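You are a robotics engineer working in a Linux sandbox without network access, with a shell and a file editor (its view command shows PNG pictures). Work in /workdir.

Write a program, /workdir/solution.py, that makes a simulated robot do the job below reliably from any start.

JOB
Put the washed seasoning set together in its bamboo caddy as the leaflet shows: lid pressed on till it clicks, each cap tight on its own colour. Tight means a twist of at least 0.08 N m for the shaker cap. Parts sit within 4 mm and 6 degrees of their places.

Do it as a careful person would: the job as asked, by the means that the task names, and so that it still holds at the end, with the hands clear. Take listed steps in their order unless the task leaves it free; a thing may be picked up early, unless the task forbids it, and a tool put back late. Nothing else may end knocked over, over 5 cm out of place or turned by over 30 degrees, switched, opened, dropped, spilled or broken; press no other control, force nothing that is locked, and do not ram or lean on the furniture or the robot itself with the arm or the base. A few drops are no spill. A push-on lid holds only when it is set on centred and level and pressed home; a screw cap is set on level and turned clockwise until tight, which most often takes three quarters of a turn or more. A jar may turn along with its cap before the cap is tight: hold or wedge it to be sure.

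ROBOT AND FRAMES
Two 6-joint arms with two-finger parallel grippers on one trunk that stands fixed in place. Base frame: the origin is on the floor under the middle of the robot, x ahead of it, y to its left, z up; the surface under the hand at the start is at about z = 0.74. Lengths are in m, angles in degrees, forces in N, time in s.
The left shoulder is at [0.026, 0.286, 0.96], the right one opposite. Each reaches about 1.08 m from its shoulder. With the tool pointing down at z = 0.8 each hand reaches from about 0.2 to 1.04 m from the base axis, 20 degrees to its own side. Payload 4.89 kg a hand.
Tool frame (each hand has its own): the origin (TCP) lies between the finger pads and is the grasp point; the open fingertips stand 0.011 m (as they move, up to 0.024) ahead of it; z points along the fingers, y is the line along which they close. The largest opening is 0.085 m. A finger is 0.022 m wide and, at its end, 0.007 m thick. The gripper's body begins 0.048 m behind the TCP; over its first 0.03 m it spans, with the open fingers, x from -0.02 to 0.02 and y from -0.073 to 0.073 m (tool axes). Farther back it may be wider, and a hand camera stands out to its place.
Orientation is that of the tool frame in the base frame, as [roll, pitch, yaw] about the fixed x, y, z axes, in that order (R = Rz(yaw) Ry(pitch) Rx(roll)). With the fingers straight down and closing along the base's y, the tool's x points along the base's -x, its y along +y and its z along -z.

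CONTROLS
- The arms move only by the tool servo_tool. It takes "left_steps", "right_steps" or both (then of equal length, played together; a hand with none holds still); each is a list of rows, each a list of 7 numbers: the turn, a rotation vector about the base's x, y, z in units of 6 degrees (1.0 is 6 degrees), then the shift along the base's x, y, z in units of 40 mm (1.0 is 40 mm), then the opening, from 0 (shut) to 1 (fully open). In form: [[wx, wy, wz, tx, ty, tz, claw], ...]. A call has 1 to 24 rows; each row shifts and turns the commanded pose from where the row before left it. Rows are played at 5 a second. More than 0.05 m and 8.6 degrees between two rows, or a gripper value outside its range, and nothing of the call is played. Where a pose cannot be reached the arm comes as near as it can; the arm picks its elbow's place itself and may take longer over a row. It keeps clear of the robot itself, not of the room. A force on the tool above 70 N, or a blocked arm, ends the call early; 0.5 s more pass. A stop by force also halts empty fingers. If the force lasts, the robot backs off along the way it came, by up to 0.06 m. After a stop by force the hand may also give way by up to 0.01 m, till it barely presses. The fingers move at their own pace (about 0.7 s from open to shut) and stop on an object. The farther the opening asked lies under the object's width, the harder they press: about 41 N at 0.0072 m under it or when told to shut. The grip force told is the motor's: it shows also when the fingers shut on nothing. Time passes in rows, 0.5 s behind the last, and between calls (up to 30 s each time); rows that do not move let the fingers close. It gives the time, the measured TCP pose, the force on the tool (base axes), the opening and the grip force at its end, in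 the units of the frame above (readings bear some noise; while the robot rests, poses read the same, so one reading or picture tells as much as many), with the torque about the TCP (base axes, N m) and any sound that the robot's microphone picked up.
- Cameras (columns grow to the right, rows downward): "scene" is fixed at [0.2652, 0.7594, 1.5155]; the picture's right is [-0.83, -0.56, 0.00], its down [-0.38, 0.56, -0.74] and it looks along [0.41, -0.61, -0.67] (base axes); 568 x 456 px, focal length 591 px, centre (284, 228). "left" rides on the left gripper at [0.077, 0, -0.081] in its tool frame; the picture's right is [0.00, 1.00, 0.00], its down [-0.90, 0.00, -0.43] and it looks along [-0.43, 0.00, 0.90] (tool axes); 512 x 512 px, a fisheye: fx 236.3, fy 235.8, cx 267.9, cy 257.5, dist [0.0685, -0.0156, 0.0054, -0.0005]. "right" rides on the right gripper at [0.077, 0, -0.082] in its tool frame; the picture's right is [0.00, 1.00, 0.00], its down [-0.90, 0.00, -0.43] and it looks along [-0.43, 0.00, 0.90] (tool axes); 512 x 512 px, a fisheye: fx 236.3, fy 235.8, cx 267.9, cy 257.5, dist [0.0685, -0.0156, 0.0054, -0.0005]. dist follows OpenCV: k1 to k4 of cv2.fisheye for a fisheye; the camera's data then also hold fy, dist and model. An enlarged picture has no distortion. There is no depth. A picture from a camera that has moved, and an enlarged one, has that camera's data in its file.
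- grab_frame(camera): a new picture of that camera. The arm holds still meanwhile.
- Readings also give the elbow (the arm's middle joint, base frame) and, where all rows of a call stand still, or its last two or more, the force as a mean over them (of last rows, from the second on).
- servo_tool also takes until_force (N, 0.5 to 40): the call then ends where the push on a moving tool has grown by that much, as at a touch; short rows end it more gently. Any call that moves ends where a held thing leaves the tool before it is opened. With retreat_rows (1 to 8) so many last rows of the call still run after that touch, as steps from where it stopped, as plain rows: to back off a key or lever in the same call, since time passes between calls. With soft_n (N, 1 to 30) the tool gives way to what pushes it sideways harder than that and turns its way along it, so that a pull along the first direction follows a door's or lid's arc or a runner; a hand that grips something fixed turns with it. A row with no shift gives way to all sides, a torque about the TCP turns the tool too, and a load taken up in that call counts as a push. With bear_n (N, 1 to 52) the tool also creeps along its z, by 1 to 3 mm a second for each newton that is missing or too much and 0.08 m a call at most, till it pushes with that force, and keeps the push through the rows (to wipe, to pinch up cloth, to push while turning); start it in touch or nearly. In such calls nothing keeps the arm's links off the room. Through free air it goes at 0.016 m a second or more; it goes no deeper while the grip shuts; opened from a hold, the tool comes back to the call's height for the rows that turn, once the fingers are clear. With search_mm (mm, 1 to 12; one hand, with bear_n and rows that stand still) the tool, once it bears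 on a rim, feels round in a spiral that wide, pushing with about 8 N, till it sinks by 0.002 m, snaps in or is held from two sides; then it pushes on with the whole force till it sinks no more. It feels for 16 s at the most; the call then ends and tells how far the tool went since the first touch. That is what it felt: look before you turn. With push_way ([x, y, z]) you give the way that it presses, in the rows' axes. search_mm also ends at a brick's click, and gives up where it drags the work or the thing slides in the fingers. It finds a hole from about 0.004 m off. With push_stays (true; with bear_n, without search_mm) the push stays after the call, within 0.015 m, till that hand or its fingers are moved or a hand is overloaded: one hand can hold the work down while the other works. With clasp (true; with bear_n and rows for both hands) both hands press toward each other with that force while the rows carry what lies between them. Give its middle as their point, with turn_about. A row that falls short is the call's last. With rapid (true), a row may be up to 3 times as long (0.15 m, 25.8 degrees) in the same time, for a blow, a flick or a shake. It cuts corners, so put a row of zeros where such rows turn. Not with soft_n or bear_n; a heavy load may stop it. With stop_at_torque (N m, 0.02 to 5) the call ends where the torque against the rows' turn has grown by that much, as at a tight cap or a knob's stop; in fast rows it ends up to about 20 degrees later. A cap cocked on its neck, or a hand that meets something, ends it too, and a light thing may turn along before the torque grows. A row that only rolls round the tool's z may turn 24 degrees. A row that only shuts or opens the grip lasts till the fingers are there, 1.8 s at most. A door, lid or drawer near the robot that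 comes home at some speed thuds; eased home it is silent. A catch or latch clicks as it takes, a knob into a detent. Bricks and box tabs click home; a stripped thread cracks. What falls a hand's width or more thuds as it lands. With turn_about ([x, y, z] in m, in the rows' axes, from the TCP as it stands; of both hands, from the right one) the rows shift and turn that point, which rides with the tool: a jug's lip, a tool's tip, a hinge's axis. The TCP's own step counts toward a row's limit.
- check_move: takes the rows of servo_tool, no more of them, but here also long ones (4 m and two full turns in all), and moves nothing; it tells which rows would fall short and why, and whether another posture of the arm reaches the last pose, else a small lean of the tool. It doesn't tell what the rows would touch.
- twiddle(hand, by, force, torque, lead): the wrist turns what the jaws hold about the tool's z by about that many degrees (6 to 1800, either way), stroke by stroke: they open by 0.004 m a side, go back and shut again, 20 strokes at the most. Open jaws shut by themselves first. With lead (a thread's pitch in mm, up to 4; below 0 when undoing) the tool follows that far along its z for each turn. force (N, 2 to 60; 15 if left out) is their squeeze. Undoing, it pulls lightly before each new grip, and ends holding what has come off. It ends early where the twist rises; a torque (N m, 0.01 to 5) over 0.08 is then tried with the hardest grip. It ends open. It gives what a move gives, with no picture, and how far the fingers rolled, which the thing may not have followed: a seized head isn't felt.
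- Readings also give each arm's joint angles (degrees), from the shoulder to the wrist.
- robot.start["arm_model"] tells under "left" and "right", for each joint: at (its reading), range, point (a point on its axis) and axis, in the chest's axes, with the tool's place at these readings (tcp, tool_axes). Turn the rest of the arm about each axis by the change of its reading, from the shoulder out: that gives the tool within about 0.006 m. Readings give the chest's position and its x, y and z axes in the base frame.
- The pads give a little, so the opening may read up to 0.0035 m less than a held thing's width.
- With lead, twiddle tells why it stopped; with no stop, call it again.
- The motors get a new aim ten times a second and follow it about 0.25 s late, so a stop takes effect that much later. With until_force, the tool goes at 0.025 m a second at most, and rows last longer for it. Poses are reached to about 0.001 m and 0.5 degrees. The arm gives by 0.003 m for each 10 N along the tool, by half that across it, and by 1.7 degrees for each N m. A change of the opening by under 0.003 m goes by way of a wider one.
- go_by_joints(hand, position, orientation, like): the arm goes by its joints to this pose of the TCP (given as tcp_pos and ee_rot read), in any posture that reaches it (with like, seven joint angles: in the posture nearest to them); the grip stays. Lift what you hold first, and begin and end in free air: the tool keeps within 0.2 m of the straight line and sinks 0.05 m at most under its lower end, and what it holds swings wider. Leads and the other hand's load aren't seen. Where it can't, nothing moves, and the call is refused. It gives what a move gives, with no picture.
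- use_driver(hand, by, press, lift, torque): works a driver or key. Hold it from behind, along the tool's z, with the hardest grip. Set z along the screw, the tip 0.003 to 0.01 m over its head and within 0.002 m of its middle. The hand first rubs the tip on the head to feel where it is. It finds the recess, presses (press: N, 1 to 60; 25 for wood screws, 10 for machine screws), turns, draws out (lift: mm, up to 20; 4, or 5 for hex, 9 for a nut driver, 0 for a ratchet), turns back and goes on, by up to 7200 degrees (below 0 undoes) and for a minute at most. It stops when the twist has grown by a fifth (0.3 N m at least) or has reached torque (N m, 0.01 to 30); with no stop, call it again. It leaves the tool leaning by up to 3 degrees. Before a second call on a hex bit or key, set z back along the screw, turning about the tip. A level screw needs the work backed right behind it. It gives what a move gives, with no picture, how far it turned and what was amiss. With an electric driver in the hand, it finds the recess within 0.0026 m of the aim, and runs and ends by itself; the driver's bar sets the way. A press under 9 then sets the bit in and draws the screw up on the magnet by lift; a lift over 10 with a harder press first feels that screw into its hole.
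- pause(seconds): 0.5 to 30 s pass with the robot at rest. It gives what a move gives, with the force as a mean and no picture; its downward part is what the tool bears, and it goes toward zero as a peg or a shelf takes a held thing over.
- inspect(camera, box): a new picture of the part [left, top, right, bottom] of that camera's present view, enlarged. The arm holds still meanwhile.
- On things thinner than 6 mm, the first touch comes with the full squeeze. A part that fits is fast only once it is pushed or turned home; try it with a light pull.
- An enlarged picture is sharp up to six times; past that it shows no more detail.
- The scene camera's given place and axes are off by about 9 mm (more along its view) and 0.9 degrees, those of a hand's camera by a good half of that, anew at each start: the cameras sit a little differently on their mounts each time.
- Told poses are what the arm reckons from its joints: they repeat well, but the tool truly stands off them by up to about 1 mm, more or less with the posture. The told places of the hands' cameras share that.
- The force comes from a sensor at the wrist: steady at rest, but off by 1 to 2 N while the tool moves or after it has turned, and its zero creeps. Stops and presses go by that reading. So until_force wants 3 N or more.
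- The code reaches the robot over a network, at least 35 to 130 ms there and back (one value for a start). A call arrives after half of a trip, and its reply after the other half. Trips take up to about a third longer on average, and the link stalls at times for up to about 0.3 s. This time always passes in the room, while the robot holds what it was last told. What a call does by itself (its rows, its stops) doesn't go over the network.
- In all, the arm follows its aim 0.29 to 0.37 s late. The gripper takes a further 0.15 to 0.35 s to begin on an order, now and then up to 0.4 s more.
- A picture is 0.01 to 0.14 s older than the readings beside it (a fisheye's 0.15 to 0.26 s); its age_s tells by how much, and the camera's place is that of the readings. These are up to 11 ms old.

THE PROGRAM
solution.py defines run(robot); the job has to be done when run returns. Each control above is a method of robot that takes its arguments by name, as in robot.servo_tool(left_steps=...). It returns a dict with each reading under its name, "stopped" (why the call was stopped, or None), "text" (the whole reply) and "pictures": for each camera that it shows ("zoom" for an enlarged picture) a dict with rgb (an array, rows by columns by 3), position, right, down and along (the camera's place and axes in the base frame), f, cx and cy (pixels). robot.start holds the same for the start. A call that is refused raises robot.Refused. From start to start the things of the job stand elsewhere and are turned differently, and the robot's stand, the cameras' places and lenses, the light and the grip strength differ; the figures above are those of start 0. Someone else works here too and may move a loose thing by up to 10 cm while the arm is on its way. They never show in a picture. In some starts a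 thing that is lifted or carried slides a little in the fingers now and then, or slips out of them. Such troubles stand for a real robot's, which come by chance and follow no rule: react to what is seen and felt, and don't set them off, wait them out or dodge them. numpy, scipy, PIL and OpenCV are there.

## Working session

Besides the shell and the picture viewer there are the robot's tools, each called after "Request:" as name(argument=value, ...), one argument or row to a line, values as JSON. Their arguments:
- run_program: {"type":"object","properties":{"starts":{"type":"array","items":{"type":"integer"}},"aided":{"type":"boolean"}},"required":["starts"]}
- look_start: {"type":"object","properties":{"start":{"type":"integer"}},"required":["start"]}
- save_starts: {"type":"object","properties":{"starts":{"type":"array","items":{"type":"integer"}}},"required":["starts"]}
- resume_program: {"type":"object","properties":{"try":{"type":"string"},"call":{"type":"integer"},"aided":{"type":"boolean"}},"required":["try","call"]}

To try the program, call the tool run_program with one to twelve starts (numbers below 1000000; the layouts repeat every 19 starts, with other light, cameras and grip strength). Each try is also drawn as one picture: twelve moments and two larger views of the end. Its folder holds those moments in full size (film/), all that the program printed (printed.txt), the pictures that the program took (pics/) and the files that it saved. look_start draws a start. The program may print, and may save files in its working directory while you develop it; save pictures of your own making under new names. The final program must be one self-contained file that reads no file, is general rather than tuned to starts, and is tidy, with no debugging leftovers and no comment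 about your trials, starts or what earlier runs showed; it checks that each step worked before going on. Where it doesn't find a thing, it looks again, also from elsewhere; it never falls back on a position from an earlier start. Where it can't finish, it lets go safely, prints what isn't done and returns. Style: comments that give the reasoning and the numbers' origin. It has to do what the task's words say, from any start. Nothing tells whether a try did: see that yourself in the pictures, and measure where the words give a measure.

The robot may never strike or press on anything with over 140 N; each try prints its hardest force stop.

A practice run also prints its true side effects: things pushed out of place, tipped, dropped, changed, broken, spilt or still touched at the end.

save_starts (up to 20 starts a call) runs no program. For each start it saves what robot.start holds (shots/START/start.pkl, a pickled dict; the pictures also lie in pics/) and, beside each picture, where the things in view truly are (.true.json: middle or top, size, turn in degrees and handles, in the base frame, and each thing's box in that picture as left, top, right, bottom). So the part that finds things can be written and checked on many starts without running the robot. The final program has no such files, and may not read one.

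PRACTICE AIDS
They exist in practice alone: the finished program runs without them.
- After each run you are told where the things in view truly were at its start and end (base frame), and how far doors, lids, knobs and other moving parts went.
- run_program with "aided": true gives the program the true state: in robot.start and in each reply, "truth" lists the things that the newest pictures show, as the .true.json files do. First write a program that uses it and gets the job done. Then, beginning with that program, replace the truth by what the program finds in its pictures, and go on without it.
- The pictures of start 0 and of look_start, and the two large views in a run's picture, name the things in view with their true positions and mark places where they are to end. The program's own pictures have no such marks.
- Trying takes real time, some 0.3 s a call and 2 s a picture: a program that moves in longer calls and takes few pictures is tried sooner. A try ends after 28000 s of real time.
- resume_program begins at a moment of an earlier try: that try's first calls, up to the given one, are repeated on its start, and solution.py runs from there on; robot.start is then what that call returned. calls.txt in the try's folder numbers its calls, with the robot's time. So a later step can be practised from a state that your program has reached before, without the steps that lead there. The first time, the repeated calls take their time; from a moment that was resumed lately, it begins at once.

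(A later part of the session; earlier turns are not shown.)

```bash
cd /workdir && cat src/c_parts.py src/d_view.py
```

```text
# ---------------------------------------------------------------- the set and the hand
# Sizes are in mm, measured on the parts. Each part's frame lies in the middle of its foot, z up.

TABLE = 0.74
TUB_POCKET = -36.45      # along the caddy's x, which points from the tub to the shakers
SHAKER_POCKETS = 85.45
POCKET_FLOOR = 8.0
CUP_BAR = 1.8            # a cup's cross bar lies this far off its middle
# The leaflet's view from above has the tub on the left, green in front and red at the back.
POCKET_OF = {"green": -64.0, "yellow": 0.0, "red": 64.0}


def caddy_shape():
    width, depth, top, split = 238.8, 195.8, 23.8, 50.0
    skins = [[oblong(width - 1, depth - 1, 0, 0), oblong(width, depth, 0, 0),
              oblong(width, depth, 0, top), oblong(width - 1, depth - 1, 0, top)]]
    # The top is cut into one field for each pocket.
    fields = [(oblong(width / 2 + split, depth, 0, top, (split - width / 2) / 2), 143.0, TUB_POCKET, 0.0)]
    for y in POCKET_OF.values():
        border = oblong(width / 2 - split, depth / 3, 0, top, (split + width / 2) / 2, np.sign(y) * depth / 3)
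        fields.append((border, 44.3, SHAKER_POCKETS, y))
    for border, size, x, y in fields:
        skins.append([border, square(size, 0, top, x, y), square(size, 0, POCKET_FLOOR, x, y),
                      square(0, 0, POCKET_FLOOR, x, y)])
    return Shape(skins, spacing=4)


def tub_shape():
    boss = closed(square(21.2, 1.5, 4.4), square(21.2, 1.5, 9), square(19.2, 0.5, 10))
    wall = tube(square(140.4, 15.9, 4), square(140.4, 15.9, 71.8), square(135.2, 13.3, 71.8), square(134.6, 13, 3.3))
    floor = closed(square(138.4, 15, 0), square(140.4, 15.9, 4))
    # The white boss is the one strong feature, so it gets as many points as the faint walls.
    return Shape([boss], [wall, floor], spacing=0.6, clear_spacing=7)


def well_shape():
    return Shape([tube(square(29.5, 4.2, 0), square(29.5, 4.2, 46), square(25.2, 1.5, 46),
                       square(23.6, 0.7, 45.2), square(23.6, 0.7, 0))], spacing=1.5)


def cup_shape():
    def ring(inset, z):
        """The notch for the well is at -x, -y, the round corner opposite."""
        half, notch = 32.55 - inset, inset - 17.45
        corner = square(2 * half, 12.7 - inset, z)[:5]
        return np.r_[corner, [[-half, half, z], [-half, notch, z], [notch, notch, z],
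                              [notch, -half, z], [half, -half, z]]]

    bar = closed(oblong(62, 3, 0, 28, y=CUP_BAR), oblong(62, 3, 0, 48, y=CUP_BAR))
    return Shape([closed(ring(1, 0), ring(0, 3), ring(0, 49.8), ring(2.3, 49.8), ring(2.3, 2)), bar])


def dipper_shape():
    bowl = closed(circle(20, 0), circle(20, 14), circle(14, 14), circle(14, 2))
    handle = closed(oblong(3.2, 9.7, 0, 10, 6.45), oblong(3.2, 9.7, 0, 59.8, 6.45))
    return Shape([bowl, handle], spacing=1.2)


def frame_shape():
    return Shape([tube(square(133, 12.5, 0), square(134, 13, 6), square(144.4, 18, 6), square(144.4, 18, 9),
                       square(142.4, 17, 10), square(124.5, 8.2, 10), square(124.5, 8.2, 0))], spacing=3)


def lid_shape():
    knob = closed(circle(28, 10.5), circle(28, 31), circle(24, 33))
    plate = closed(square(140.1, 15.7, 7), square(140.1, 15.7, 10))
    skirt = tube(square(120.5, 8.5, 0), square(123, 8.7, 2.5), square(123, 8.7, 7.2),
                 square(117.2, 6, 7.2), square(117.2, 6, 0))
    return Shape([knob], [plate, skirt], spacing=1.2, clear_spacing=6)


def shaker_shape():
    neck = closed(circle(29.9, 67.7), circle(29.9, 79.4), circle(26.9, 80.9))
    glass = closed(square(39.5, 5, 0), square(42, 5.5, 3), square(42, 5.5, 62.4), square(33, 5.5, 67.7))
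    marks = [circle(2.6, 81.05, x, y, corners=8) for x, y, _ in circle(14.1, 0, corners=6)]
    # A label with a white band on each of the four sides.
    for side, (low, high) in itertools.product((0, 90, 180, 270), ((21.2, 53.2), (30.7, 43.7))):
        corners = [[21.15, -15.1, low], [21.15, 15.1, low], [21.15, 15.1, high], [21.15, -15.1, high]]
        marks.append(carry(turn("z", side), corners))
    return Shape([neck], [glass], marks)


def cap_shape():
    return Shape([closed(circle(37.3, 0, corners=60), circle(37.1, 15.9, corners=60),
                         circle(35.1, 16.9, corners=60))])


def leaflet_shape():
    return Shape([closed(oblong(4, 430, 0, 0), oblong(4, 430, 0, 306))], spacing=6)


PAD_HALF_WIDTH = 11.0
FULLY_OPEN = 85.0
DOWN = turn("y", 180)


def fingertip(opening):
    """How far the tips stand ahead of the TCP (mm): each finger swings on a 57.5 mm link."""
    return np.sqrt(57.5 ** 2 - (opening / 2 - 5.5) ** 2) - 33.2


def hand_skins(opening):
    """The gripper at this opening (mm), as slabs along the tool's x."""
    def slab(outline, front, back, side=1):
        outline = cv2.convexHull(np.float32(outline) * np.float32([side, 1]))[:, 0]
        return closed(*(np.c_[np.full(len(outline), x), outline] for x in (back, front)))

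    def link(*joints):
        return np.concatenate([circle(14.5, 0, y, z, corners=8)[:, :2] for y, z in joints])

    y, z = opening / 2, fingertip(opening)
    swing = np.radians(40 - 6.8) - np.arcsin((y - 5.5) / 57.5)
    crank = 30.6 + 31.7 * np.cos(swing), -83.5 + 31.7 * np.sin(swing)
    knuckle, heel = (y + 7.7, z - 44.5), (y + 25.7, z - 51)
    finger = [([(y, z), (y + 7.5, z), (y + 7.5, z - 38), (y, z - 38)], PAD_HALF_WIDTH + 0.3),
              ([(y + 7, z - 3), (y + 12, z - 4), (y + 15, z - 15), (y + 15, z - 45), (y + 7, z - 45)], 7.5),
              (link(knuckle, heel), 14), (link(knuckle, (13.2, -77.5)), 19), (link(heel, crank), 19)]
    skins = [slab(outline, half, -half, side) for outline, half in finger for side in (1, -1)]
    return skins + [slab([(-20, -62), (20, -62), (42, -80), (42, -100), (-42, -100), (-42, -80)], 24, -24)]


@functools.lru_cache(maxsize=None)
def hand_shape(opening):
    return Shape(hand_skins(opening), spacing=5)


@functools.lru_cache(maxsize=None)
def hand_points(opening):
    """Points all over the gripper, its camera and the wrist, for clearance checks."""
    camera = [square(36, 8, z, 82) for z in (-76, -94, -112)]
    cable_box = [square(30, 5, z, -42) for z in (-85, -125)]
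    wrist = [circle(84, z, corners=16) for z in range(-100, -301, -25)]
    return np.r_[hand_shape(opening).points, np.concatenate(camera + cable_box + wrist) * MM]


@dataclass(frozen=True)
class Grip:
    """A way to pinch an upright part from above (mm and degrees, in the part's frame)."""
    width: float
    low: float              # the fingers reach down to here ...
    top: float              # ... on faces that end here
    gap: float              # room at each pad while the fingers are open
    every: int              # the grip repeats round the part at this angle
    x: float = 0.0          # the spot between the pads
    y: float = 0.0
    yaw: float = 0.0        # at 0 the fingers close along the part's y
    most_lean: int = 45     # about the closing line, which keeps the pads flat on the faces
    cost: float = 0.0       # how much less it is liked, in degrees of lean


@dataclass(frozen=True)
class Patch:
    """Seen from above, a thing shows this colour between two radii at about this height (mm)."""
    colour: str             # None: the colour of the single part
    inner: float
    outer: float
    height: float


@dataclass(frozen=True, eq=False)
class Kind:
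    """What things of one sort have in common."""
    shape: Shape
    blocks: tuple           # room taken: (width, depth, corner radius, height, wall or None) in mm
    period: int             # it looks the same after this turn; 0 if it is round
    patch: Patch = None
    grips: tuple = ()
    paint: tuple = ()       # spots that tell its colour: poses whose z points out of the surface

    @property
    def height(self):
        return max(block[3] for block in self.blocks) * MM

    def hull(self):
        return np.concatenate([oblong(w, d, r, z) for w, d, r, h, _ in self.blocks for z in (0, h)]) * MM

    def radius(self):
        return length(self.hull[:, :2]).max()

    def alike(self, pose):
        """All poses in which it looks the same as in this one."""
        return [pose @ turn("z", yaw) for yaw in range(0, 360, self.period or 15)]

    def nearest_alike(self, pose, wanted):
        """Of the poses in which it looks the same, the one that is turned most like `wanted`."""
        yaw = yaw_of(inverse(pose) @ wanted)
        return pose @ turn("z", yaw - wrapped(yaw, self.period) if self.period else yaw)


LABEL_SPOTS = tuple(turn("z", side) @ shift(21.15 * MM, y * MM, z * MM) @ turn("y", 90)
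                    for side in (0, 90, 180, 270) for y in (-10, -5, 0, 5, 10) for z in (26, 48.5))
CAP_SPOTS = tuple(shift(*point * MM) for point in circle(20, 16.9, corners=12))

CADDY = Kind(caddy_shape(), ((239, 196, 0, 24, None),), 360, Patch("bamboo", 0, 110, 24))
LEAFLET = Kind(leaflet_shape(), ((4, 430, 0, 306, None),), 360)
TUB = Kind(tub_shape(), ((140.4, 140.4, 16, 72, 2.7),), 90, Patch("white", 0, 11, 10),
           (Grip(2.7, 44, 72, 7, 90, y=68.8, most_lean=30),))
WELL = Kind(well_shape(), ((29.5, 29.5, 4, 46, None),), 90, Patch("orange", 0, 19, 25),
            (Grip(29.5, 29, 46, 5, 90),))
CUP = Kind(cup_shape(), ((65, 65, 0, 50, None),), 360, Patch("white", 0, 38, 30),
           (Grip(3, 32, 48, 4, 360, y=CUP_BAR, most_lean=35),
            Grip(2.3, 33, 50, 4, 90, y=31.4, cost=8)))
DIPPER = Kind(dipper_shape(), ((20, 20, 10, 60, None),), 360, Patch("lime", 0, 11, 12),
              (Grip(3.2, 48.5, 60, 5, 360, x=6.45, yaw=90, most_lean=15),
               Grip(3.2, 36, 56, 5, 360, x=6.45, yaw=90),
               Grip(9.7, 36, 56, 5, 360, x=6.45, cost=8)))
FRAME = Kind(frame_shape(), ((144.4, 144.4, 18, 10, 10),), 90, Patch("orange", 63, 82, 8),
             (Grip(10, 1.5, 10, 4, 90, y=67.2, most_lean=20),))
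LID = Kind(lid_shape(), ((140, 140, 16, 10, None), (28, 28, 14, 33, None)), 90, Patch("orange", 0, 15, 26),
           (Grip(28, 13, 31, 7, 15, most_lean=35),))
SHAKER = Kind(shaker_shape(), ((42, 42, 5, 66, None), (30, 30, 15, 81, None)), 90, Patch("white", 0, 15, 78),
              (Grip(42, 45, 62, 4.5, 90), Grip(30, 68.5, 80, 5, 15, most_lean=30, cost=12)), LABEL_SPOTS)
CAP = Kind(cap_shape(), ((37, 37, 18.5, 17, None),), 0, Patch(None, 0, 19, 12),
           (Grip(37, 2.5, 16, 5, 15, most_lean=40),), CAP_SPOTS)


@dataclass(eq=False)
class Thing:
    name: str
    kind: Kind
    base: "Thing" = None        # what it sits in or on in the finished set
    seats: tuple = ()           # its right poses in that thing's frame
    depth: float = 0.0          # how far above its seat it can first touch anything (m)
    proud: float = 0.0          # how far above its seat it rests until it is pressed or screwed home (m)
    colour: str = None
    pose: np.ndarray = None     # where it was last seen
    found: bool = False         # False while it has to be looked for
    seated: bool = False

    @property
    def hull(self):
        return carry(self.pose, self.kind.hull)

    def distance(self, points):
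        """From each point to the room that the thing takes; negative inside it."""
        local = carry(inverse(self.pose), points) / MM
        nearest = np.inf
        for width, depth, corner, height, wall in self.kind.blocks:
            beyond = np.abs(local[..., :2]) - [width / 2 - corner, depth / 2 - corner]
            aside = length(np.maximum(beyond, 0)) + np.minimum(beyond.max(axis=-1), 0) - corner
            if wall:
                aside = np.abs(aside + wall / 2) - wall / 2
            above = np.abs(local[..., 2] - height / 2) - height / 2
            outside = np.hypot(np.maximum(aside, 0), np.maximum(above, 0))
            nearest = np.minimum(nearest, outside + np.minimum(np.maximum(aside, above), 0))
        return nearest * MM

    def rests_at(self, goal, high=0.0):
        """Whether it is at that pose, or up to `high` above it, by a stricter rule than the job's 4 mm and 6 degrees."""
        off = inverse(goal) @ self.kind.nearest_alike(self.pose, goal)
        return (length(off[:2, 3]) < 3 * MM and -3 * MM < off[2, 3] < high + 2 * MM
                and tilt_of(off) < 3 and abs(yaw_of(off)) < 5)


def leaflet_steps(caddy):
    """The parts in the leaflet's order, with their seats."""
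    def at(x, y, z):
        return (shift(x * MM, y * MM, z * MM),)

    tub = Thing("tub", TUB, caddy, at(TUB_POCKET, 0, POCKET_FLOOR), 16 * MM)
    well = Thing("dipper well", WELL, tub, at(0, 0, 4), 68 * MM)
    # 33.6 mm shares out the 5 mm that two cups leave in the tub between its walls and the middle.
    corners = tuple(turn("z", yaw) @ at(33.6, 33.6, 4.3)[0] for yaw in (0, 90, 180, 270))
    cups = [Thing("corner cup", CUP, tub, corners, 68 * MM) for _ in corners]
    # The well is an open tube, so the dipper stands on the tub's boss, its handle toward the shakers.
    dipper = Thing("dipper", DIPPER, well, at(0, 0, 6), 44 * MM)
    frame = Thing("seal frame", FRAME, tub, at(0, 0, 66), 6 * MM)
    lid = Thing("lid", LID, frame, at(0, 0, 3.3), 7 * MM, proud=2 * MM)
    shakers = [Thing(f"{colour} shaker", SHAKER, caddy, at(SHAKER_POCKETS, y, POCKET_FLOOR), 16 * MM, colour=colour)
               for colour, y in POCKET_OF.items()]
    caps = [Thing(f"{shaker.colour} cap", CAP, shaker, at(0, 0, 68.7), 12 * MM, proud=4 * MM, colour=shaker.colour)
            for shaker in shakers]
    return [tub, well, *cups, dipper, frame, lid, *shakers, *caps]


# ---------------------------------------------------------------- pictures

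class View:
    """One picture with its camera. `tool` is the hand's pose, `mount` the camera's on the hand."""

    def __init__(self, picture, tool, mount, opening):
        self.lens, self.tool, self.opening = picture, tool, opening
        self.mount = mount  #dev
        self.pose = tool @ mount
        self.eye = self.pose[:3, 3]
        self.rgb = np.float32(picture["rgb"])
        # Brightness and two colour differences. Shadows only change the first, so colour counts more.
        self.tones = self.rgb @ np.float32([[0.33, 1.0, 0.5], [0.34, -1.0, 0.5], [0.33, 0.0, -1.0]])

    def pixels(self, points):
        """Where points of the base frame show in the picture."""
        local = carry(inverse(self.pose), points)
        lens, across, depth = self.lens, local[..., :2], local[..., 2:]
        if "dist" in lens:
            radius = length(across)[..., None] + 1e-12
            angle = np.minimum(np.arctan2(radius, depth), 1.6)
            across = across / radius * angle * np.polyval([*lens["dist"][::-1], 1.0], angle ** 2)
        else:
            across = across / np.maximum(depth, 1e-3)
        return across * [lens["f"], lens.get("fy", lens["f"])] + [lens["cx"], lens["cy"]]

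    def holds(self, pixels, border=3):
        """Which pixels lie in the picture; a fisheye's corners are black beyond 1.15 f."""
        inside = np.all((pixels > border) & (pixels < np.array(self.rgb.shape[1::-1]) - 1 - border), axis=-1)
        if "dist" in self.lens:
            inside &= length(pixels - [self.lens["cx"], self.lens["cy"]]) < 1.15 * self.lens["f"]
        return inside

    def sees(self, points, covers=()):
        """Which points are in the picture, hidden neither by the hand nor by the things in `covers`."""
        seen = self.holds(self.pixels(points))
        for shape, place in [(hand_shape(self.opening), self.tool), *((c.kind.shape, c.pose) for c in covers)]:
            back = inverse(place)
            seen[seen] = ~shape.hides(carry(back, self.eye), carry(back, points[seen]))
        return seen

    def in_front(self, kind, pose, things):
        """Those of the things that may stand between the camera and a thing at that pose."""
        line = np.linspace(self.eye, carry(pose, [0, 0, kind.height / 2]), 30)
        return [thing for thing in things if thing.distance(line).min() < np.hypot(kind.radius, kind.height / 2)]

    def scale_at(self, point):
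        """Pixels for each metre at that point."""
        slopes = (self.pixels(point + MM * np.eye(3)) - self.pixels(point)) / MM
        return np.sqrt(np.sum(slopes ** 2) / 2)


def sample(image, pixels):
    """Bilinear look-up at an array of (column, row) pairs of any shape."""
    flat = np.float32(pixels).reshape(-1, 2)
    rows = -(-len(flat) // 1024)
    padded = np.resize(flat, (max(rows, 1), 1024, 2))
    found = cv2.remap(image, padded, None, cv2.INTER_LINEAR, borderMode=cv2.BORDER_REPLICATE)
    return found.reshape(padded.size // 2, -1)[:len(flat)].reshape(pixels.shape[:-1] + image.shape[2:])


class Outline:
    """The edge points of a shape that a view should show, given the things that may cover them."""

    def __init__(self, view, shape, pose, covers=()):
        seen = shape.edges_seen(carry(inverse(pose), view.eye))
        points = carry(pose, shape.points[seen])
        pixels = view.pixels(points)
        along = view.pixels(points + 0.1 * MM * shape.tangents[seen] @ pose[:3, :3].T) - pixels
        keep = view.sees(points, covers)
        self.share_seen = keep.mean()
        self.scale = view.scale_at(points[keep].mean(axis=0)) if keep.any() else 1.0
        keep &= length(along) > 0.02 * MM * self.scale      # not edges that point at the camera
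        self.view, self.points, self.pixels = view, shape.points[seen[keep]], pixels[keep]
        self.normals = unit(along[keep])[:, ::-1] * [1, -1]

    def find_edges(self, reach):
        """Notes the six sharpest steps in the picture across each point, within reach (m)."""
        steps = np.arange(-int(reach * self.scale) - 4, int(reach * self.scale) + 5)
        line = self.pixels[:, None] + steps[None, :, None] * self.normals[:, None]
        aside = self.normals[:, None, ::-1] * [-1.5, 1.5]
        left, middle, right = (sample(self.view.tones, line + side * aside) for side in (-1, 0, 1))
        profile = (left + middle + right) / 3
        across = length(profile[:, 3:-1] - profile[:, 1:-3] + 0.5 * (profile[:, 4:] - profile[:, :-4])) / 4
        lengthwise = length((right - left)[:, 1:-3] + (right - left)[:, 2:-2] + (right - left)[:, 3:-1]) / 9
        before, peak, after = across[:, :-2], across[:, 1:-1], across[:, 2:]
        # An edge that runs the wrong way, or a step as weak as the grain, doesn't count.
        valid = (peak > before) & (peak >= after) & (peak > 1.0) & (lengthwise[:, 1:-1] < 0.5 * peak + 0.5)
        valid &= self.view.holds(line[:, 3:-3], border=2)
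        place = steps[3:-3] + 0.5 * (before - after) / np.minimum(before - 2 * peak + after, -1e-6)
        best = np.argsort(-peak * valid, axis=1)[:, :6]
        strength = np.take_along_axis(peak * valid, best, 1)
        self.offsets = np.take_along_axis(np.where(valid, place, 0), best, 1)
        # Sharpening leaves weak echoes beside a strong edge: they are weighed against it.
        self.weights = strength ** 2 / (strength ** 2 + 2.0 ** 2 + (0.3 * strength[:, :1]) ** 2)

    def moved(self, pose):
        """How far (px) each point has moved across its edge at another pose."""
        return np.sum((self.view.pixels(carry(pose, self.points)) - self.pixels) * self.normals, axis=1)

    def pull(self, moved, blur):
        """How far (px) the steps within about `blur` px draw each point, and how surely."""
        gaps = self.offsets - moved[..., None]
        odds = self.weights * np.exp(-0.5 * (gaps / blur) ** 2)
        total = odds.sum(axis=-1)
        return (odds * gaps).sum(axis=-1) / (total + 1e-12), total / (total + 0.1)

    def slopes(self, pose):
        """How the points move across their edges with each of a pose's six changes."""
        return np.stack([self.moved(nudged(pose, step)) / 1e-5 for step in 1e-5 * np.eye(6)], axis=1)

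    def weight(self, blur):
        """Neighbouring points err alike, so a whole outline counts as no more than eight readings."""
        return 8 / max(len(self.points), 50) / blur ** 2
```

```bash
cd /workdir && cat src/e_find.py src/f_arm.py
```

```text
# ---------------------------------------------------------------- finding things

def slack(aside, up, tilt, yaw):
    """Six changes, as columns, by which a standing thing's pose may well be off (mm and degrees)."""
    return np.diag([aside * MM, aside * MM, up * MM, *np.radians([tilt, tilt, yaw])])


STANDING = slack(3, 0.5, 0.2, 5)
FROM_AFAR = slack(3, 4, 0.6, 5)     # allows for a camera whose place on the hand is only as told


def fit(view, shape, pose, give, reach=3 * MM, covers=()):
    """The pose within reach that fits a picture best, and the share of the edges found there.

    Thin walls show as pairs of edges, and a fit can settle on the wrong one of a pair. So the
    first round sets out from 60 poses spread over the slack `give`, and the best one goes on.
    """
    first = pose
    tried = np.random.default_rng(0).normal(size=(60, 6)) * np.linspace(0, 1, 60)[:, None]
    for span in (reach, max(reach / 4, 0.8 * MM), 0.6 * MM):
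        outline = Outline(view, shape, pose, covers)
        if len(outline.points) < 25:
            return pose, 0.0
        outline.find_edges(span)
        slopes = outline.slopes(pose) @ give
        strayed = np.linalg.solve(give, change_between(first, pose))
        finest = max(0.2 * MM * outline.scale, 0.7)
        for blur in np.geomspace(max(0.3 * span * outline.scale, finest), finest, 8):
            gaps, sure = outline.pull(tried @ slopes.T, blur)
            weighted = slopes.T * sure[:, None] * outline.weight(blur)
            wanted = weighted @ gaps[..., None] - (strayed + tried)[..., None]
            tried = tried + np.linalg.solve(weighted @ slopes + np.eye(6), wanted)[..., 0]
        _, sure = outline.pull(tried @ slopes.T, finest)
        best = np.argmax(sure.mean(axis=1) - 0.005 * length(strayed + tried) ** 2)
        pose, share = nudged(pose, give @ tried[best]), np.mean(sure[best] > 0.5)
        tried = np.zeros((1, 6))
    return pose, share


@functools.lru_cache(maxsize=8)
def edge_directions(view, blur):
    """For each pixel the cosine and sine of twice the edge's angle, fading out where there is none."""
    smooth = cv2.GaussianBlur(view.tones, None, max(0.7, 0.5 * blur))
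    gx, gy = (cv2.Sobel(smooth, cv2.CV_32F, dx, 1 - dx, scale=1 / 8) for dx in (1, 0))
    xx, yy, xy = (cv2.GaussianBlur(np.sum(a * b, axis=2), None, 0.7 * blur) for a, b in ((gx, gx), (gy, gy), (gx, gy)))
    return np.float32(np.dstack([xx - yy, 2 * xy]) / (xx + yy + 3.0 / max(blur, 1) ** 2)[..., None])


def search(view, kind, pose, radius, swing, give, covers=()):
    """Slides and turns a shape round a pose; returns the best fit and its share of edges."""
    middle = carry(pose, [0, 0, kind.height / 2])
    step = max(1.5 * MM, 1.6 / view.scale_at(middle), radius / 12)
    directions = edge_directions(view, round(0.8 * step * view.scale_at(middle), 1))
    ticks = step * np.arange(-round(radius / step), round(radius / step) + 1)
    moves = np.array([(x, y, 0) for x in ticks for y in ticks if np.hypot(x, y) <= radius + step / 2])
    swing = min(swing, kind.period / 2 if abs(pose[2, 2]) > 0.9 else 180)
    lever = length((carry(pose, kind.hull) - middle)[:, :2]).max()
    found = []
    for yaw in np.linspace(-swing, swing, 1 + 2 * int(np.ceil(np.radians(swing) * lever / (2 * step)))):
        turned = swung(pose, middle, yaw)
        outline = Outline(view, kind.shape, turned, covers)
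        if len(outline.points) < 25:
            continue
        some = np.linspace(0, len(outline.points) - 1, min(120, len(outline.points))).astype(int)
        nx, ny = outline.normals[some].T
        there = sample(directions, view.pixels(carry(turned, outline.points[some]) + moves[:, None]))
        scores = (there[..., 0] @ (nx * nx - ny * ny) + there[..., 1] @ (2 * nx * ny)) / len(some)
        found.append((scores.max(), shift(*moves[np.argmax(scores)]) @ turned))
    found.sort(key=lambda item: -item[0])
    fits = [fit(view, kind.shape, guess, give, 2 * step, covers) for _, guess in found[:3]]
    return max(fits, key=lambda item: item[1], default=(pose, 0.0))


# The parts' hues (degrees) in light that shows the cups white. The table then has TABLE_COLOUR.
HUES = {"red": 4, "orange": 17, "bamboo": 36, "yellow": 43, "lime": 100, "green": 130}
TABLE_COLOUR = np.float32([0.82, 1.0, 0.9])
NEAREST, FARTHEST = 0.42, 1.25      # the stretch of x in which things are looked for


def table_grid(view, height, spacing):
    """Points of a level plane within 0.4 m to either side of the camera."""
    xs, ys = np.arange(NEAREST, FARTHEST, spacing), view.eye[1] + np.arange(-0.4, 0.4, spacing)
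    return np.dstack([*np.meshgrid(xs, ys), np.full((len(ys), len(xs)), height)])


def colour_gains(view):
    """Factors that undo a camera's colour cast, from a view in which the table prevails."""
    points = table_grid(view, TABLE, 0.02).reshape(-1, 3)
    points = points[(np.abs(points[:, 0] - (NEAREST + FARTHEST) / 2) < 0.2) & view.sees(points)]
    return TABLE_COLOUR / np.maximum(np.median(sample(view.rgb, view.pixels(points)), axis=0), 1)


def hue_saturation_value(rgb):
    return np.moveaxis(cv2.cvtColor(np.float32(rgb), cv2.COLOR_RGB2HSV), -1, 0)


def colour_spots(view, gains, patch, colour, level):
    """Places (x, y) where a thing on that level might show such a patch, the likeliest first."""
    spacing = max(2.0, patch.outer / 16)
    points = table_grid(view, level + patch.height * MM, spacing * MM)
    pixels = view.pixels(points)
    hue, saturation, value = hue_saturation_value(sample(cv2.GaussianBlur(view.rgb, None, 0.7), pixels) * gains)
    if colour == "white":
        likeness = np.exp(-(saturation / 0.12) ** 2) * np.minimum(value / 2, 1)
    else:
        likeness = np.exp(-(wrapped(hue - HUES[colour]) / 16) ** 2) * np.minimum(saturation * value / 0.5, 1)
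    # The colour has to fill the patch and to stop at a band of 15 mm along its border.
    ticks = spacing * np.arange(-int((patch.outer + 20) / spacing), int((patch.outer + 20) / spacing) + 1)
    radius = np.hypot(*np.meshgrid(ticks, ticks))
    beyond = np.maximum(radius - patch.outer, patch.inner - radius)
    inside, band = beyond <= 0, (beyond > 5) & (beyond < 20)
    scores = cv2.filter2D(np.float32(likeness * view.holds(pixels)), -1, inside / inside.sum() - band / band.sum())
    # Beyond 42 degrees from straight down, things hide each other too much.
    scores[length(points[..., :2] - view.eye[:2]) > 0.9 * (view.eye[2] - TABLE)] = 0
    while scores.max() > 0.13:
        best = points[np.unravel_index(np.argmax(scores), scores.shape)]
        scores[length(points - best) < (patch.outer + 10) * MM] = 0
        yield best[:2]


def colour_of(view, gains, kind, pose, covers):
    """Which of the set's three colours a cap or a shaker has; None if too little of it shows."""
    spots = pose @ np.array(kind.paint)
    points = spots[:, :3, 3]
    facing = np.sum(spots[:, :3, 2] * unit(view.eye - points), axis=1) > 0.15
    points = points[facing & view.sees(points, covers)]
    if len(points) < 5:
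        return None
    hues = hue_saturation_value(sample(cv2.GaussianBlur(view.rgb, None, 1), view.pixels(points))[None] * gains)[0]
    misses = {colour: np.median(np.abs(wrapped(hues - HUES[colour]))) for colour in POCKET_OF}
    note("    hues", np.median(wrapped(hues - 60)) + 60)  #dev
    return min(misses, key=misses.get)


def candidates(view, gains, thing, known):
    """Poses at which the thing may stand in a wide view from above, the best fitting first."""
    kind, patch = thing.kind, thing.kind.patch
    fits = []
    for x, y in itertools.islice(colour_spots(view, gains, patch, patch.colour or thing.colour, TABLE), 40):
        guess = shift(x, y, TABLE)
        covers = view.in_front(kind, guess, known)
        taken = any(other.distance([x, y, TABLE + MM]) < 0 for other in known)
        if taken or not view.sees(carry(guess, [[0, 0, patch.height * MM]]), covers)[0]:
            continue
        fits.append(search(view, kind, guess, (8 + 0.4 * patch.outer) * MM, 180, FROM_AFAR, covers))
        if len(fits) == 8:
            break
    # In a wide view the real thing shows 0.6 of its edges or more.
    return [pose for pose, share in sorted(fits, key=lambda item: -item[1]) if share > 0.5]


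def true_mount(told, sightings):
    """The camera's place on the hand at which all sightings of one standing thing agree.

    A sighting is the tool's pose and the thing's pose as the camera saw it. Also returns where
    the thing stands and the largest distance by which a sighting still disagrees.
    """
    def misses(values):
        mount, standing = nudged(told, values[:6]), upright(*values[6:8], TABLE, values[8])
        return np.array([change_between(standing, tool @ mount @ seen) for tool, seen in sightings])

    def weighed(values):
        # A sighting is good to about 0.3 mm and 0.2 degrees, the told mount to 5 mm and 0.6 degrees.
        return np.r_[(misses(values) / np.diag(slack(0.3, 0.3, 0.2, 0.2))).ravel(),
                     values[:6] / np.diag(slack(5, 5, 0.6, 0.6))]

    first = sightings[0][0] @ told @ sightings[0][1]
    best = least_squares(weighed, np.r_[np.zeros(6), first[:2, 3], yaw_of(first)], x_scale="jac").x
    note("    misses", (misses(best) * [1e3, 1e3, 1e3, 57, 57, 57]).round(1).tolist())  #dev
    return nudged(told, best[:6]), upright(*best[6:8], TABLE, best[8]), length(misses(best)[:, :3]).max()


# ---------------------------------------------------------------- the arms

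class Trouble(Exception):
    """A step did not go as it should."""


class GiveUp(Exception):
    """The job cannot be finished."""


class Arm:
    """One arm with its gripper and camera. Openings are in mm."""

    def __init__(self, robot, side, readings):
        self.robot, self.side, self.readings = robot, side, readings
        self.sign = 1 if side == "left" else -1
        self.aim = self.pose                      # the commanded pose, from which rows count
        self.claw = min(self.opening, FULLY_OPEN)
        self.told_mount = self.mount = inverse(self.pose) @ camera_pose(robot.start["pictures"][side])
        self.calibrated = False

        model = robot.start["arm_model"][side]
        joints = np.array(model["point"]) + readings["chest position"]
        hinge = np.array(model["axis"][1])
        self.base = joints[0]
        self.sidestep = (joints[6] - joints[0]) @ hinge
        self.wrist_link = (joints[6] - joints[5]) @ model["axis"][5] * self.sign
        self.tool_length = abs((model["tcp"] - np.array(model["point"][5])) @ model["axis"][6])
        # Upper arm and forearm, less 6 mm, which keeps the elbow bent by 14 degrees or more.
        self.span = sum(length(np.cross(joints[k + 1] - joints[k], hinge)) for k in (2, 3)) - 6 * MM

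    @property
    def pose(self):
        pose = shift(*self.readings[f"{self.side}_tcp_pos"])
        pose[:3, :3] = Rotation.from_euler("xyz", self.readings[f"{self.side}_ee_rot"], degrees=True).as_matrix()
        return pose

    @property
    def opening(self):
        return self.readings[f"{self.side}_opening"] / MM

    @property
    def force(self):
        return np.array(self.readings[f"{self.side}_ft_force"])

    @property
    def twist(self):
        """The torque about the plumb line, positive where it opposes a clockwise turn."""
        return self.readings[f"{self.side}_ft_torque"][2]

    def grips(self, width):
        """Whether the fingers have shut on something that wide; the pads give by up to 3.5 mm."""
        return max(width - 4, 1.0) < self.opening < width + 3

    def posture(self, poses):
        """For tool poses: the reach to spare (m), the last joint's angle and the arm's heading (degrees)."""
        wrist = poses[..., :3, 3] - self.tool_length * poses[..., :3, 2] - self.base
        heading = np.arctan2(wrist[..., 1], wrist[..., 0]) - np.arcsin(self.sidestep / length(wrist[..., :2]))
        hinge = np.stack([-np.sin(heading), np.cos(heading), 0 * heading], axis=-1)
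        link = unit(np.cross(poses[..., :3, 2], hinge))
        spare = self.span - length(wrist - self.wrist_link * link - self.sidestep * hinge)
        roll = np.arctan2(-np.sum(poses[..., :3, 1] * link, axis=-1), -np.sum(poses[..., :3, 0] * link, axis=-1))
        return spare, np.degrees(roll), np.degrees(heading)

    def reaches(self, poses, spare=0.0):
        """The last joint ends at 175 degrees; 10 are kept for corrections."""
        left, roll, _ = self.posture(poses)
        return (left >= spare) & (np.abs(roll) <= 165)

    def line(self, start, goal, step=0.04, ease=True):
        """Poses for the rows of a straight move. The hand rolls the way that its last joint allows."""
        ends = []
        for pose in (start, goal):
            lean = np.cross(-UP, pose[:3, 2])
            lean = unit(lean) * np.arctan2(length(lean), -pose[2, 2])
            _, roll, heading = self.posture(pose)
            yaw = yaw_of(nudged(pose, np.r_[0, 0, 0, -lean]) @ DOWN)
            ends.append(np.r_[pose[:3, 3], lean, np.radians(roll + heading + wrapped(yaw - roll - heading))])
        way = ends[1] - ends[0]
        rows = max(length(way[:3]) / step, (length(way[3:6]) + abs(way[6])) / np.radians(7.5), 1)
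        pace = np.ones(int(np.ceil(rows)))
        if ease and rows > 1:
            pace = np.convolve(pace, [1, 1, 1])
        between = ends[0] + np.outer(np.cumsum(pace) / pace.sum(), way)
        return [nudged(turn("z", np.degrees(state[6])) @ DOWN, state[:6]) for state in between]

    def drawn_in(self, pose):
        """The pose, moved toward the shoulder as far as is needed to reach it."""
        for _ in range(3):
            inward = unit((self.base - pose[:3, 3]) * [1, 1, 0])
            pose = shift(*inward * max(0.0, -self.posture(pose)[0])) @ pose
        return pose

    def call(self, control, **arguments):
        try:
            reply = getattr(self.robot, control)(**arguments)
        except self.robot.Refused as refusal:
            raise Trouble(f"{control} was refused: {refusal}") from refusal
        self.readings.update(reply)
        return reply

    def play(self, poses, may_stop=False, **options):
        """Moves through the poses, one row each, and returns the last reply."""
        for first in range(0, len(poses), 24):
            part = [self.drawn_in(pose) for pose in poses[first:first + 24]]
            changes = map(change_between, [self.aim, *part], part)
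            rows = [np.r_[np.degrees(c[3:]) / 6, c[:3] / 0.04, self.claw / FULLY_OPEN].tolist() for c in changes]
            reply = self.call("servo_tool", **{f"{self.side}_steps": rows}, **options)
            short = "out of reach" in reply["text"]
            self.aim = self.pose if reply["stopped"] or short else part[-1]
            if short or (reply["stopped"] and not may_stop):
                raise Trouble(reply["stopped"] or f"the {self.side} hand could not reach its aim")
            if reply["stopped"]:
                break
        return reply

    def move(self, goal, step=0.04):
        return self.play(self.line(self.aim, goal, step))

    def rise(self, height, step=0.015):
        return self.move(shift(z=height) @ self.aim, step)

    def feel(self, goal, force=4.0, step=0.004):
        """Moves slowly until it meets something; tells whether it did."""
        poses = self.line(self.aim, goal, step, ease=False)
        return bool(self.play(poses, may_stop=True, until_force=force)["stopped"])

    def settle(self):
        """Waits in free air: pictures are up to 0.26 s older than the pose that comes with them."""
        self.call("pause", seconds=0.5)
        off = change_between(self.aim, self.pose)
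        # More than the arm's own 1 mm and 0.5 degrees: a stop or a push has changed the command.
        if length(off[:3]) > 1.0 * MM or length(off[3:]) > np.radians(0.6):
            self.aim = self.pose

    def set_claw(self, opening):
        self.claw = float(np.clip(opening, 0, FULLY_OPEN))
        return self.play([self.aim] * 2)

    def look(self, points=None):
        """A picture from the hand's camera, enlarged round these points if they lie close enough together."""
        opening = round(max(self.opening, 0))
        picture = None
        if points is not None:
            whole = View(self.robot.start["pictures"][self.side], self.pose, self.mount, opening)
            pixels = whole.pixels(points)
            low, high, size = pixels.min(axis=0), pixels.max(axis=0), whole.rgb.shape[0]
            # No finer than the sharp six times; a wide box would be stretched at its edges and gain nothing.
            half = max((high - low).max() / 2 + 8, size / 12)
            if half < size / 3.6:
                middle = np.clip((low + high) / 2, half, size - half)
                box = [int(round(value)) for value in (*(middle - half), *(middle + half))]
                picture = self.call("inspect", camera=self.side, box=box)["pictures"]["zoom"]
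        if picture is None:
            picture = self.call("grab_frame", camera=self.side)["pictures"][self.side]
        return View(picture, camera_pose(picture) @ inverse(self.told_mount), self.mount, opening)


def camera_pose(picture):
    pose = shift(*picture["position"])
    axes = np.c_[picture["right"], picture["down"], picture["along"]]
    pose[:3, :3] = Rotation.from_matrix(axes).as_matrix()
    return pose
```

```bash
cd /workdir && cat src/g_plan.py src/h_scene.py
```

```text
# ---------------------------------------------------------------- planning

@dataclass(eq=False)
class Grasp:
    grip: Grip
    lean: int
    tool: np.ndarray    # in the part's frame

    @property
    def opened(self):
        return round(self.grip.width + 2 * self.grip.gap)

    @property
    def cost(self):
        """Leaning lengthens the reach but uses less of the pads. One way it also lowers the camera."""
        return self.grip.cost + abs(self.lean) * (1.3 if self.lean < 0 else 1.0)


@dataclass(eq=False)
class Transfer:
    cost: float
    thing: Thing
    arm: Arm
    grasp: Grasp
    goal: np.ndarray            # the part's pose at the end
    seat: np.ndarray = None     # the same in its base's frame; None where it is only set on the table


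@functools.lru_cache(maxsize=None)
def grasps_of(kind):
    grasps = []
    for grip in kind.grips:
        sides = (0, 180) if grip.x or grip.y or grip.every == 360 else (0,)
        leans = range(-grip.most_lean, grip.most_lean + 1, 5)
        for around, side, lean in itertools.product(range(0, 360, grip.every), sides, leans):
            tip = grip.low + PAD_HALF_WIDTH * abs(np.sin(np.radians(lean)))
            middle = (tip + grip.top) / 2
            back = fingertip(grip.width) - (middle - tip) / np.cos(np.radians(lean))
            spot = turn("z", around) @ upright(grip.x * MM, grip.y * MM, middle * MM, grip.yaw + side)
            grasps.append(Grasp(grip, lean, spot @ turn("y", lean) @ DOWN @ shift(z=-back * MM)))
    return grasps


def clearance(points, things):
    """The least distance from the points to the things, up to 30 mm."""
    least = 0.03
    for thing in things:
        around = thing.kind.radius + thing.kind.height + least
        near = points[length(points - thing.pose[:3, 3]) < around]
        if len(near):
            least = min(least, thing.distance(near).min())
    return least


def crowding(tool, opening, things):
    """A cost for the hand at this pose: none with 8 mm of room all round, endless under 1 mm."""
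    points = carry(tool, hand_points(opening))
    bulk = points[hand_points(opening)[:, 2] < -0.02]
    room = min(clearance(points, things), bulk[:, 2].min() - TABLE) / MM
    return np.inf if room < 1 else 0.7 * max(0.0, 8 - room) ** 2


STROKE_STEP = 7.5       # degrees in a row; the limit is 8.6
THREAD = 560            # degrees from setting a cap on to tight


def stroke(arm, tool, opening, centre, step, others):
    """The poses through which a hand can swing on about a cap's plumb line."""
    poses = np.array([swung(tool, centre, angle) for angle in np.arange(step, 360 * np.sign(step), step)])
    poses = poses[:np.argmin(arm.reaches(poses, 2 * MM))]
    return list(itertools.takewhile(lambda pose: crowding(pose, opening, others) < 25, poses))


def screwing_cost(arm, tool, opening, centre, others):
    """Five for each stroke. A leaning hand swings on a cone, of which the arm reaches only a part."""
    ahead, back = (STROKE_STEP * len(stroke(arm, tool, opening, centre, step, others))
                   for step in (-STROKE_STEP, STROKE_STEP))
    return 5 * (THREAD - ahead) / (ahead + back) if ahead >= 45 else np.inf


def best_transfer(arms, grasps, thing, start, goals, others, seating, limit=np.inf):
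    """The cheapest way for one hand to bring a part to one of the goals, or None. No start: it is in the hand."""
    goals = [pose for goal in goals for pose in thing.kind.alike(goal)]
    tools = np.array([grasp.tool for grasp in grasps])
    puts = np.array(goals)[:, None] @ tools
    options = []
    for arm in arms:
        # The part must be able to go straight up and down; 3 mm are kept for what a closer look may change.
        spare = 0 if start is None else 3 * MM
        able = arm.reaches(puts, spare) & arm.reaches(shift(z=thing.depth * seating + 0.012) @ puts, spare)
        roll = arm.posture(puts)[1]
        costs = [grasp.cost for grasp in grasps] + abs(roll) / 60
        if start is not None:
            takes = start @ tools
            able &= arm.reaches(takes, spare) & arm.reaches(shift(z=0.05) @ takes) & (takes[:, 2, 2] < -0.6)
            costs += abs(arm.posture(takes)[1] - roll) / 60
        options += [(costs[i, k], arm, i, k) for i, k in zip(*np.nonzero(able))]
    best, at_start, at_goal = None, {}, {}
    for cost, arm, i, k in sorted(options, key=lambda option: option[0]):
        if cost >= limit:
            break
        opened = grasps[k].opened
        if k not in at_start:
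            at_start[k] = 0 if start is None else crowding(start @ tools[k], opened, others)
        cost += at_start[k]
        if cost >= limit:
            continue
        key = arm.side, opened, (puts[i, k].round(4) + 0.0).tobytes()
        if key not in at_goal:
            at_goal[key] = crowding(puts[i, k], opened, others)
            if seating and thing.kind is CAP:
                at_goal[key] += screwing_cost(arm, puts[i, k], opened, goals[i][:3, 3], others)
        cost += at_goal[key]
        if cost < limit:
            best, limit = Transfer(cost, thing, arm, grasps[k], goals[i]), cost
    return best


def resting_places(arms, thing, others, area):
    """Some free places on the table for a part on its way, each with a cost; the best first.

    `area` is a polygon that is known to be table. A place should leave 40 mm for the fingers
    and lie where both hands reach it upright.
    """
    low, high = area.min(axis=0), area.max(axis=0)
    grid = itertools.product(np.arange(low[0], high[0], 0.015), np.arange(low[1], high[1], 0.015))
    spots = np.array([(x, y, TABLE + 5 * MM) for x, y in grid if cv2.pointPolygonTest(area, (x, y), False) >= 0])
    room = np.full(len(spots), 1.0)
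    for other in others:
        room = np.minimum(room, other.distance(spots) - thing.kind.radius)
        if other.kind in (FRAME, TUB):
            room[length(spots - other.pose[:3, 3]) < other.kind.radius] = 0
    spots = spots[:, :2]
    farthest = np.max([length(spots - arm.base[:2]) for arm in arms], axis=0)
    costs = 600 * np.maximum(0, 0.04 - room) + 100 * np.maximum(0, farthest - 0.86)
    costs += 10 * (length(spots - thing.base.pose[:2, 3]) + length(spots - thing.pose[:2, 3]))
    costs[room < 0.012] = np.inf
    for _ in range(8):
        k = np.argmin(costs)
        if costs[k] < np.inf:
            for yaw in range(0, thing.kind.period or 1, 30):
                yield upright(*spots[k], TABLE, yaw), costs[k]
        costs[length(spots - spots[k]) < 0.06] = np.inf


def free_seats(arms, thing, others):
    """Where a part may go. Far seats come first, while their neighbours leave room for any grip."""
    seats = [thing.base.pose @ seat for seat in thing.seats]
    seats = [seat for seat in seats if not any(other.seated and other.kind is thing.kind
                                               and apart(other.pose, seat) < 0.02 for other in others)]
    far = [seat for seat in seats if all(arm.posture(shift(z=0.14) @ seat @ DOWN)[0] < 0 for arm in arms)]
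    return far or seats


def plan(arms, thing, goals, others, area, begun=None):
    """The next transfer for a part: to one of its seats, or first to a place from where that goes better.

    If the part is in a hand already, `begun` is the transfer that it was taken for.
    """
    if begun:
        first_leg = functools.partial(best_transfer, [begun.arm], [begun.grasp], thing, None)
    else:
        first_leg = functools.partial(best_transfer, arms, grasps_of(thing.kind), thing, thing.pose)
    best, limit = first_leg(goals, others, True) if goals else None, np.inf
    if best:
        best.seat = inverse(thing.base.pose) @ best.goal
        # Setting a part down on the way is worth it only if it saves 25 degrees of lean or the like.
        limit = 0 if begun else best.cost - 25
    for place, cost in resting_places(arms, thing, others, area) if limit > 0 else ():
        first = cost < limit and first_leg([place], others, False, limit - cost)
        if not first:
            continue
        cost += first.cost
        if goals:
            second = best_transfer(arms, grasps_of(thing.kind), thing, place, goals, others, True, limit - cost)
            cost += second.cost if second else np.inf
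        if cost < limit:
            best, limit = first, cost
    return best


# ---------------------------------------------------------------- knowing where things are

FOUND = 0.55        # share of its edges by which a thing is known in a close view; it mostly shows over 0.8
LOOKOUT = 0.31      # the hand's height over the table for a wide view; it clears the leaflet's top
# Where the camera goes (x, y). The first four show the whole table, the others show it from elsewhere.
LOOKOUTS = [(0.78, y) for y in (0.15, 0.45, -0.15, -0.45)]
MORE_LOOKOUTS = [(x, y) for x in (0.62, 0.9) for y in (0.6, 0.3, 0.0, -0.3, -0.6)]


class Scene:
    """The arms and the things on the table: finds the things and moves the hands clear of them."""

    def __init__(self, robot):
        readings = dict(robot.start)
        self.arms = [Arm(robot, side, readings) for side in HANDS]
        self.caddy, self.leaflet = Thing("caddy", CADDY), Thing("leaflet", LEAFLET)
        self.parts = leaflet_steps(self.caddy)
        self.things = [self.caddy, self.leaflet, *self.parts]
        self.carried = None     # the transfer under way while a hand holds a part

    def others(self, *left_out):
        return [thing for thing in self.things if thing.found and thing not in left_out]

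    def load_of(self, arm):
        return self.carried.thing if self.carried and self.carried.arm is arm else None

    def travel(self, arm, goal):
        for other in self.arms:
            if other is not arm:
                self.park(other)
        self.fly(arm, goal)

    def park(self, arm):
        """Takes a hand to its own end of the table, unless it is out of the way already."""
        if arm.sign * arm.aim[1, 3] < 0.45:
            self.fly(arm, shift(0.68, 0.52 * arm.sign, TABLE + 0.2) @ DOWN)

    def fly(self, arm, goal):
        """Straight up, across above all parts, and straight down to the goal."""
        load = self.load_of(arm)
        points = np.r_[hand_points(round(max(arm.opening, 0))), hand_points(round(arm.claw))]
        if load:
            points = np.r_[points, carry(inverse(self.carried.grasp.tool), load.kind.hull)]
        floor = max([TABLE + SHAKER.height] + [part.hull[:, 2].max() for part in self.others(load, self.leaflet)]) + 0.015

        def aloft(pose):
            return shift(z=max(0.0, floor - carry(pose, points)[:, 2].min())) @ pose

        def room(poses):
            return min(clearance(carry(pose, points), self.others(self.caddy, *self.parts)) for pose in poses)

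        # Where the hand or its load would swing too near the leaflet, the way bends toward the robot.
        up, over = aloft(arm.aim), aloft(goal)
        for back in (0, 0.05, 0.1, 0.15, 0.2):
            stops = [up, shift(-back) @ up, shift(-back) @ over, over] if back else [up, over]
            across = [aloft(pose) for leg in itertools.pairwise(stops) for pose in arm.line(*leg)]
            if room(across) > 0.7 * room([up, over]):
                break
        arm.play(arm.line(arm.aim, up, 0.03) + across + arm.line(over, goal, 0.03))
        arm.settle()
        if load:
            load.pose = arm.pose @ inverse(self.carried.grasp.tool)

    def look_down(self, x, y):
        """Takes a free hand's camera over that spot, the fingers toward the middle, and returns the arm."""
        arm = min(self.arms, key=lambda arm: (self.load_of(arm) is not None, -arm.sign * y))
        if self.caddy.found and not arm.calibrated:
            self.calibrate(arm)
        arm.claw = FULLY_OPEN
        self.travel(arm, upright(x, y, TABLE + LOOKOUT, -90 * arm.sign) @ DOWN @ shift(-arm.mount[0, 3]))
        return arm

    def find_missing(self):
        """Looks for the caddy, then for the leaflet and the parts, from as many places as it takes."""
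        for group in ([self.caddy], self.parts):
            missing = [thing for thing in group if not thing.found]
            lookouts = LOOKOUTS + MORE_LOOKOUTS
            last_seen = [thing.pose[:2, 3] for thing in missing if thing.pose is not None]
            if last_seen:
                lookouts.sort(key=lambda spot: length(spot - last_seen[0]))
            while missing:
                if not lookouts:
                    raise GiveUp(f"the {missing[0].name} is nowhere to be seen")
                self.discover(self.look_down(*lookouts.pop(0)), missing)
                missing = [thing for thing in missing if not thing.found]
            if not self.leaflet.found:
                self.find_leaflet()

    def discover(self, arm, missing):
        """Picks likely places from a wide view, and makes sure of each in an enlarged one."""
        wide = arm.look()
        gains = colour_gains(wide)
        show("wide", self.caddy, wide, np.eye(4), 0)  #dev
        for sought in {(thing.kind, thing.kind.patch.colour or thing.colour): thing for thing in missing}.values():
            kind = sought.kind
            for guess in candidates(wide, gains, sought, self.others()):
                if all(thing.found for thing in missing if thing.kind is kind):
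                    break
                view = arm.look(carry(guess, kind.hull))
                covers = view.in_front(kind, guess, self.others())
                pose, share = search(view, kind, guess, 4 * MM, 180 if kind is DIPPER else 6, FROM_AFAR, covers)
                colour = colour_of(view, gains, kind, pose, covers) if kind.paint else None
                show("seek", sought, view, pose, share)  #dev
                thing = next((t for t in missing if not t.found and t.kind is kind and t.colour == colour), None)
                taken = any(other.distance(carry(pose, [0, 0, 8 * MM])) < 0 for other in self.others())
                if thing and share > FOUND and not taken and Outline(view, kind.shape, pose, covers).share_seen > 0.7:
                    self.place(thing, upright(*pose[:2, 3], TABLE, yaw_of(pose)))

    def place(self, thing, pose):
        """Notes where a thing is. What sits in the caddy has gone where the caddy went."""
        if thing is self.caddy and not thing.found:
            for part in self.parts:
                if part.seated:
                    part.pose, part.found = pose @ inverse(thing.pose) @ part.pose, True
        thing.pose, thing.found = pose, True

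    def lose(self, thing):
        """Marks a thing that isn't where it was, so that it is looked for."""
        lost = [self.caddy, *(part for part in self.parts if part.seated)] if thing.seated or thing is self.caddy else [thing]
        for each in lost:
            each.found = False
        raise Trouble(f"the {thing.name} is not where it was")

    def find_leaflet(self):
        """The leaflet's board faces the robot from behind the caddy, leaning back by 30 degrees."""
        arm = self.arms[0]
        if not arm.calibrated:
            self.calibrate(arm)
        x, y = self.caddy.pose[:2, 3]
        for aside in (0, 0.2, -0.2):
            self.travel(arm, shift(x - 0.05, y + aside, TABLE + LOOKOUT) @ turn("y", -35) @ DOWN)
            view = arm.look()
            pose, share = search(view, LEAFLET, shift(x + 0.25, y + aside, TABLE) @ turn("y", 30), 0.14, 25, FROM_AFAR)
            show("leaf", self.leaflet, view, pose, share)  #dev
            # Its printed grid lets a wrong pose show up to 0.7 of the edges.
            if share > 0.75:
                return self.place(self.leaflet, pose)
        raise GiveUp("the leaflet is nowhere to be seen")

    def calibrate(self, arm):
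        """Finds the camera's true place on the hand from four views of the caddy.

        Turning the hand reveals the camera's offset; changing height and place reveals its slant.
        """
        sightings, pose = [], self.caddy.pose
        middle = shift(*pose[:2, 3], TABLE)
        arm.claw = FULLY_OPEN
        for x, y, z, yaw in ((-0.08, 0.06, 0.28, -130), (0.0, -0.02, 0.15, -45), (-0.03, 0.0, 0.24, 45), (0.0, 0.0, 0.16, 130)):
            self.travel(arm, middle @ upright(x, y * arm.sign, z, yaw * arm.sign) @ DOWN)
            view = arm.look(carry(pose, CADDY.hull))
            pose, share = search(view, CADDY, pose, 0.03, 4, FROM_AFAR, view.in_front(CADDY, pose, self.others(self.caddy)))
            show("cal", self.caddy, view, pose, share)  #dev
            if share < FOUND:
                self.lose(self.caddy)
            sightings.append((view.tool, inverse(view.pose) @ pose))
        mount, self.caddy.pose, miss = true_mount(arm.told_mount, sightings)
        note("mount", arm.side, _d(arm.told_mount, mount), miss)  #dev
        if miss > 1.5 * MM:
            self.lose(self.caddy)
        arm.mount, arm.calibrated = mount, True

    def measure(self, arm, thing, give=STANDING, about=None):
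        """A close look at a thing, or at its part round a point. Returns the pose seen, or None."""
        points = carry(thing.pose, thing.kind.shape.points)
        view = arm.look(points[length(points - (thing.pose[:3, 3] if about is None else about)) < 0.095])
        covers = view.in_front(thing.kind, thing.pose, self.others(thing))
        pose, share = fit(view, thing.kind.shape, thing.pose, give, 4 * MM, covers)
        if share < 0.8:
            pose, share = max((pose, share), search(view, thing.kind, thing.pose, 0.015, 15, give, covers), key=lambda item: item[1])
        show("meas", thing, view, pose, share)  #dev
        return thing.kind.nearest_alike(pose, thing.pose) if share > FOUND else None

    def confirm(self, arm, thing, about=None):
        """Brings a resting thing's pose up to date. Its height and slant are known better than they are seen."""
        pose = self.measure(arm, thing, STANDING, about)
        if pose is None:
            self.lose(thing)
        thing.pose = nudged(thing.pose, change_between(thing.pose, pose) * [1, 1, 0, 0, 0, 1])

    def check_around(self, arm, spot, left_out):
        """Makes sure that the loose things near a spot have not been moved, as far as they show."""
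        view = arm.look()
        for thing in self.others(self.leaflet, *left_out):
            if not thing.seated and thing.distance(spot) < 0.15:
                covers = view.in_front(thing.kind, thing.pose, self.others(thing))
                if Outline(view, thing.kind.shape, thing.pose, covers).share_seen > 0.6:
                    pose, share = fit(view, thing.kind.shape, thing.pose, STANDING, 4 * MM, covers)
                    if share < 0.55: show("near", thing, view, pose, share)  #dev
                    if share < 0.35:
                        self.lose(thing)
```

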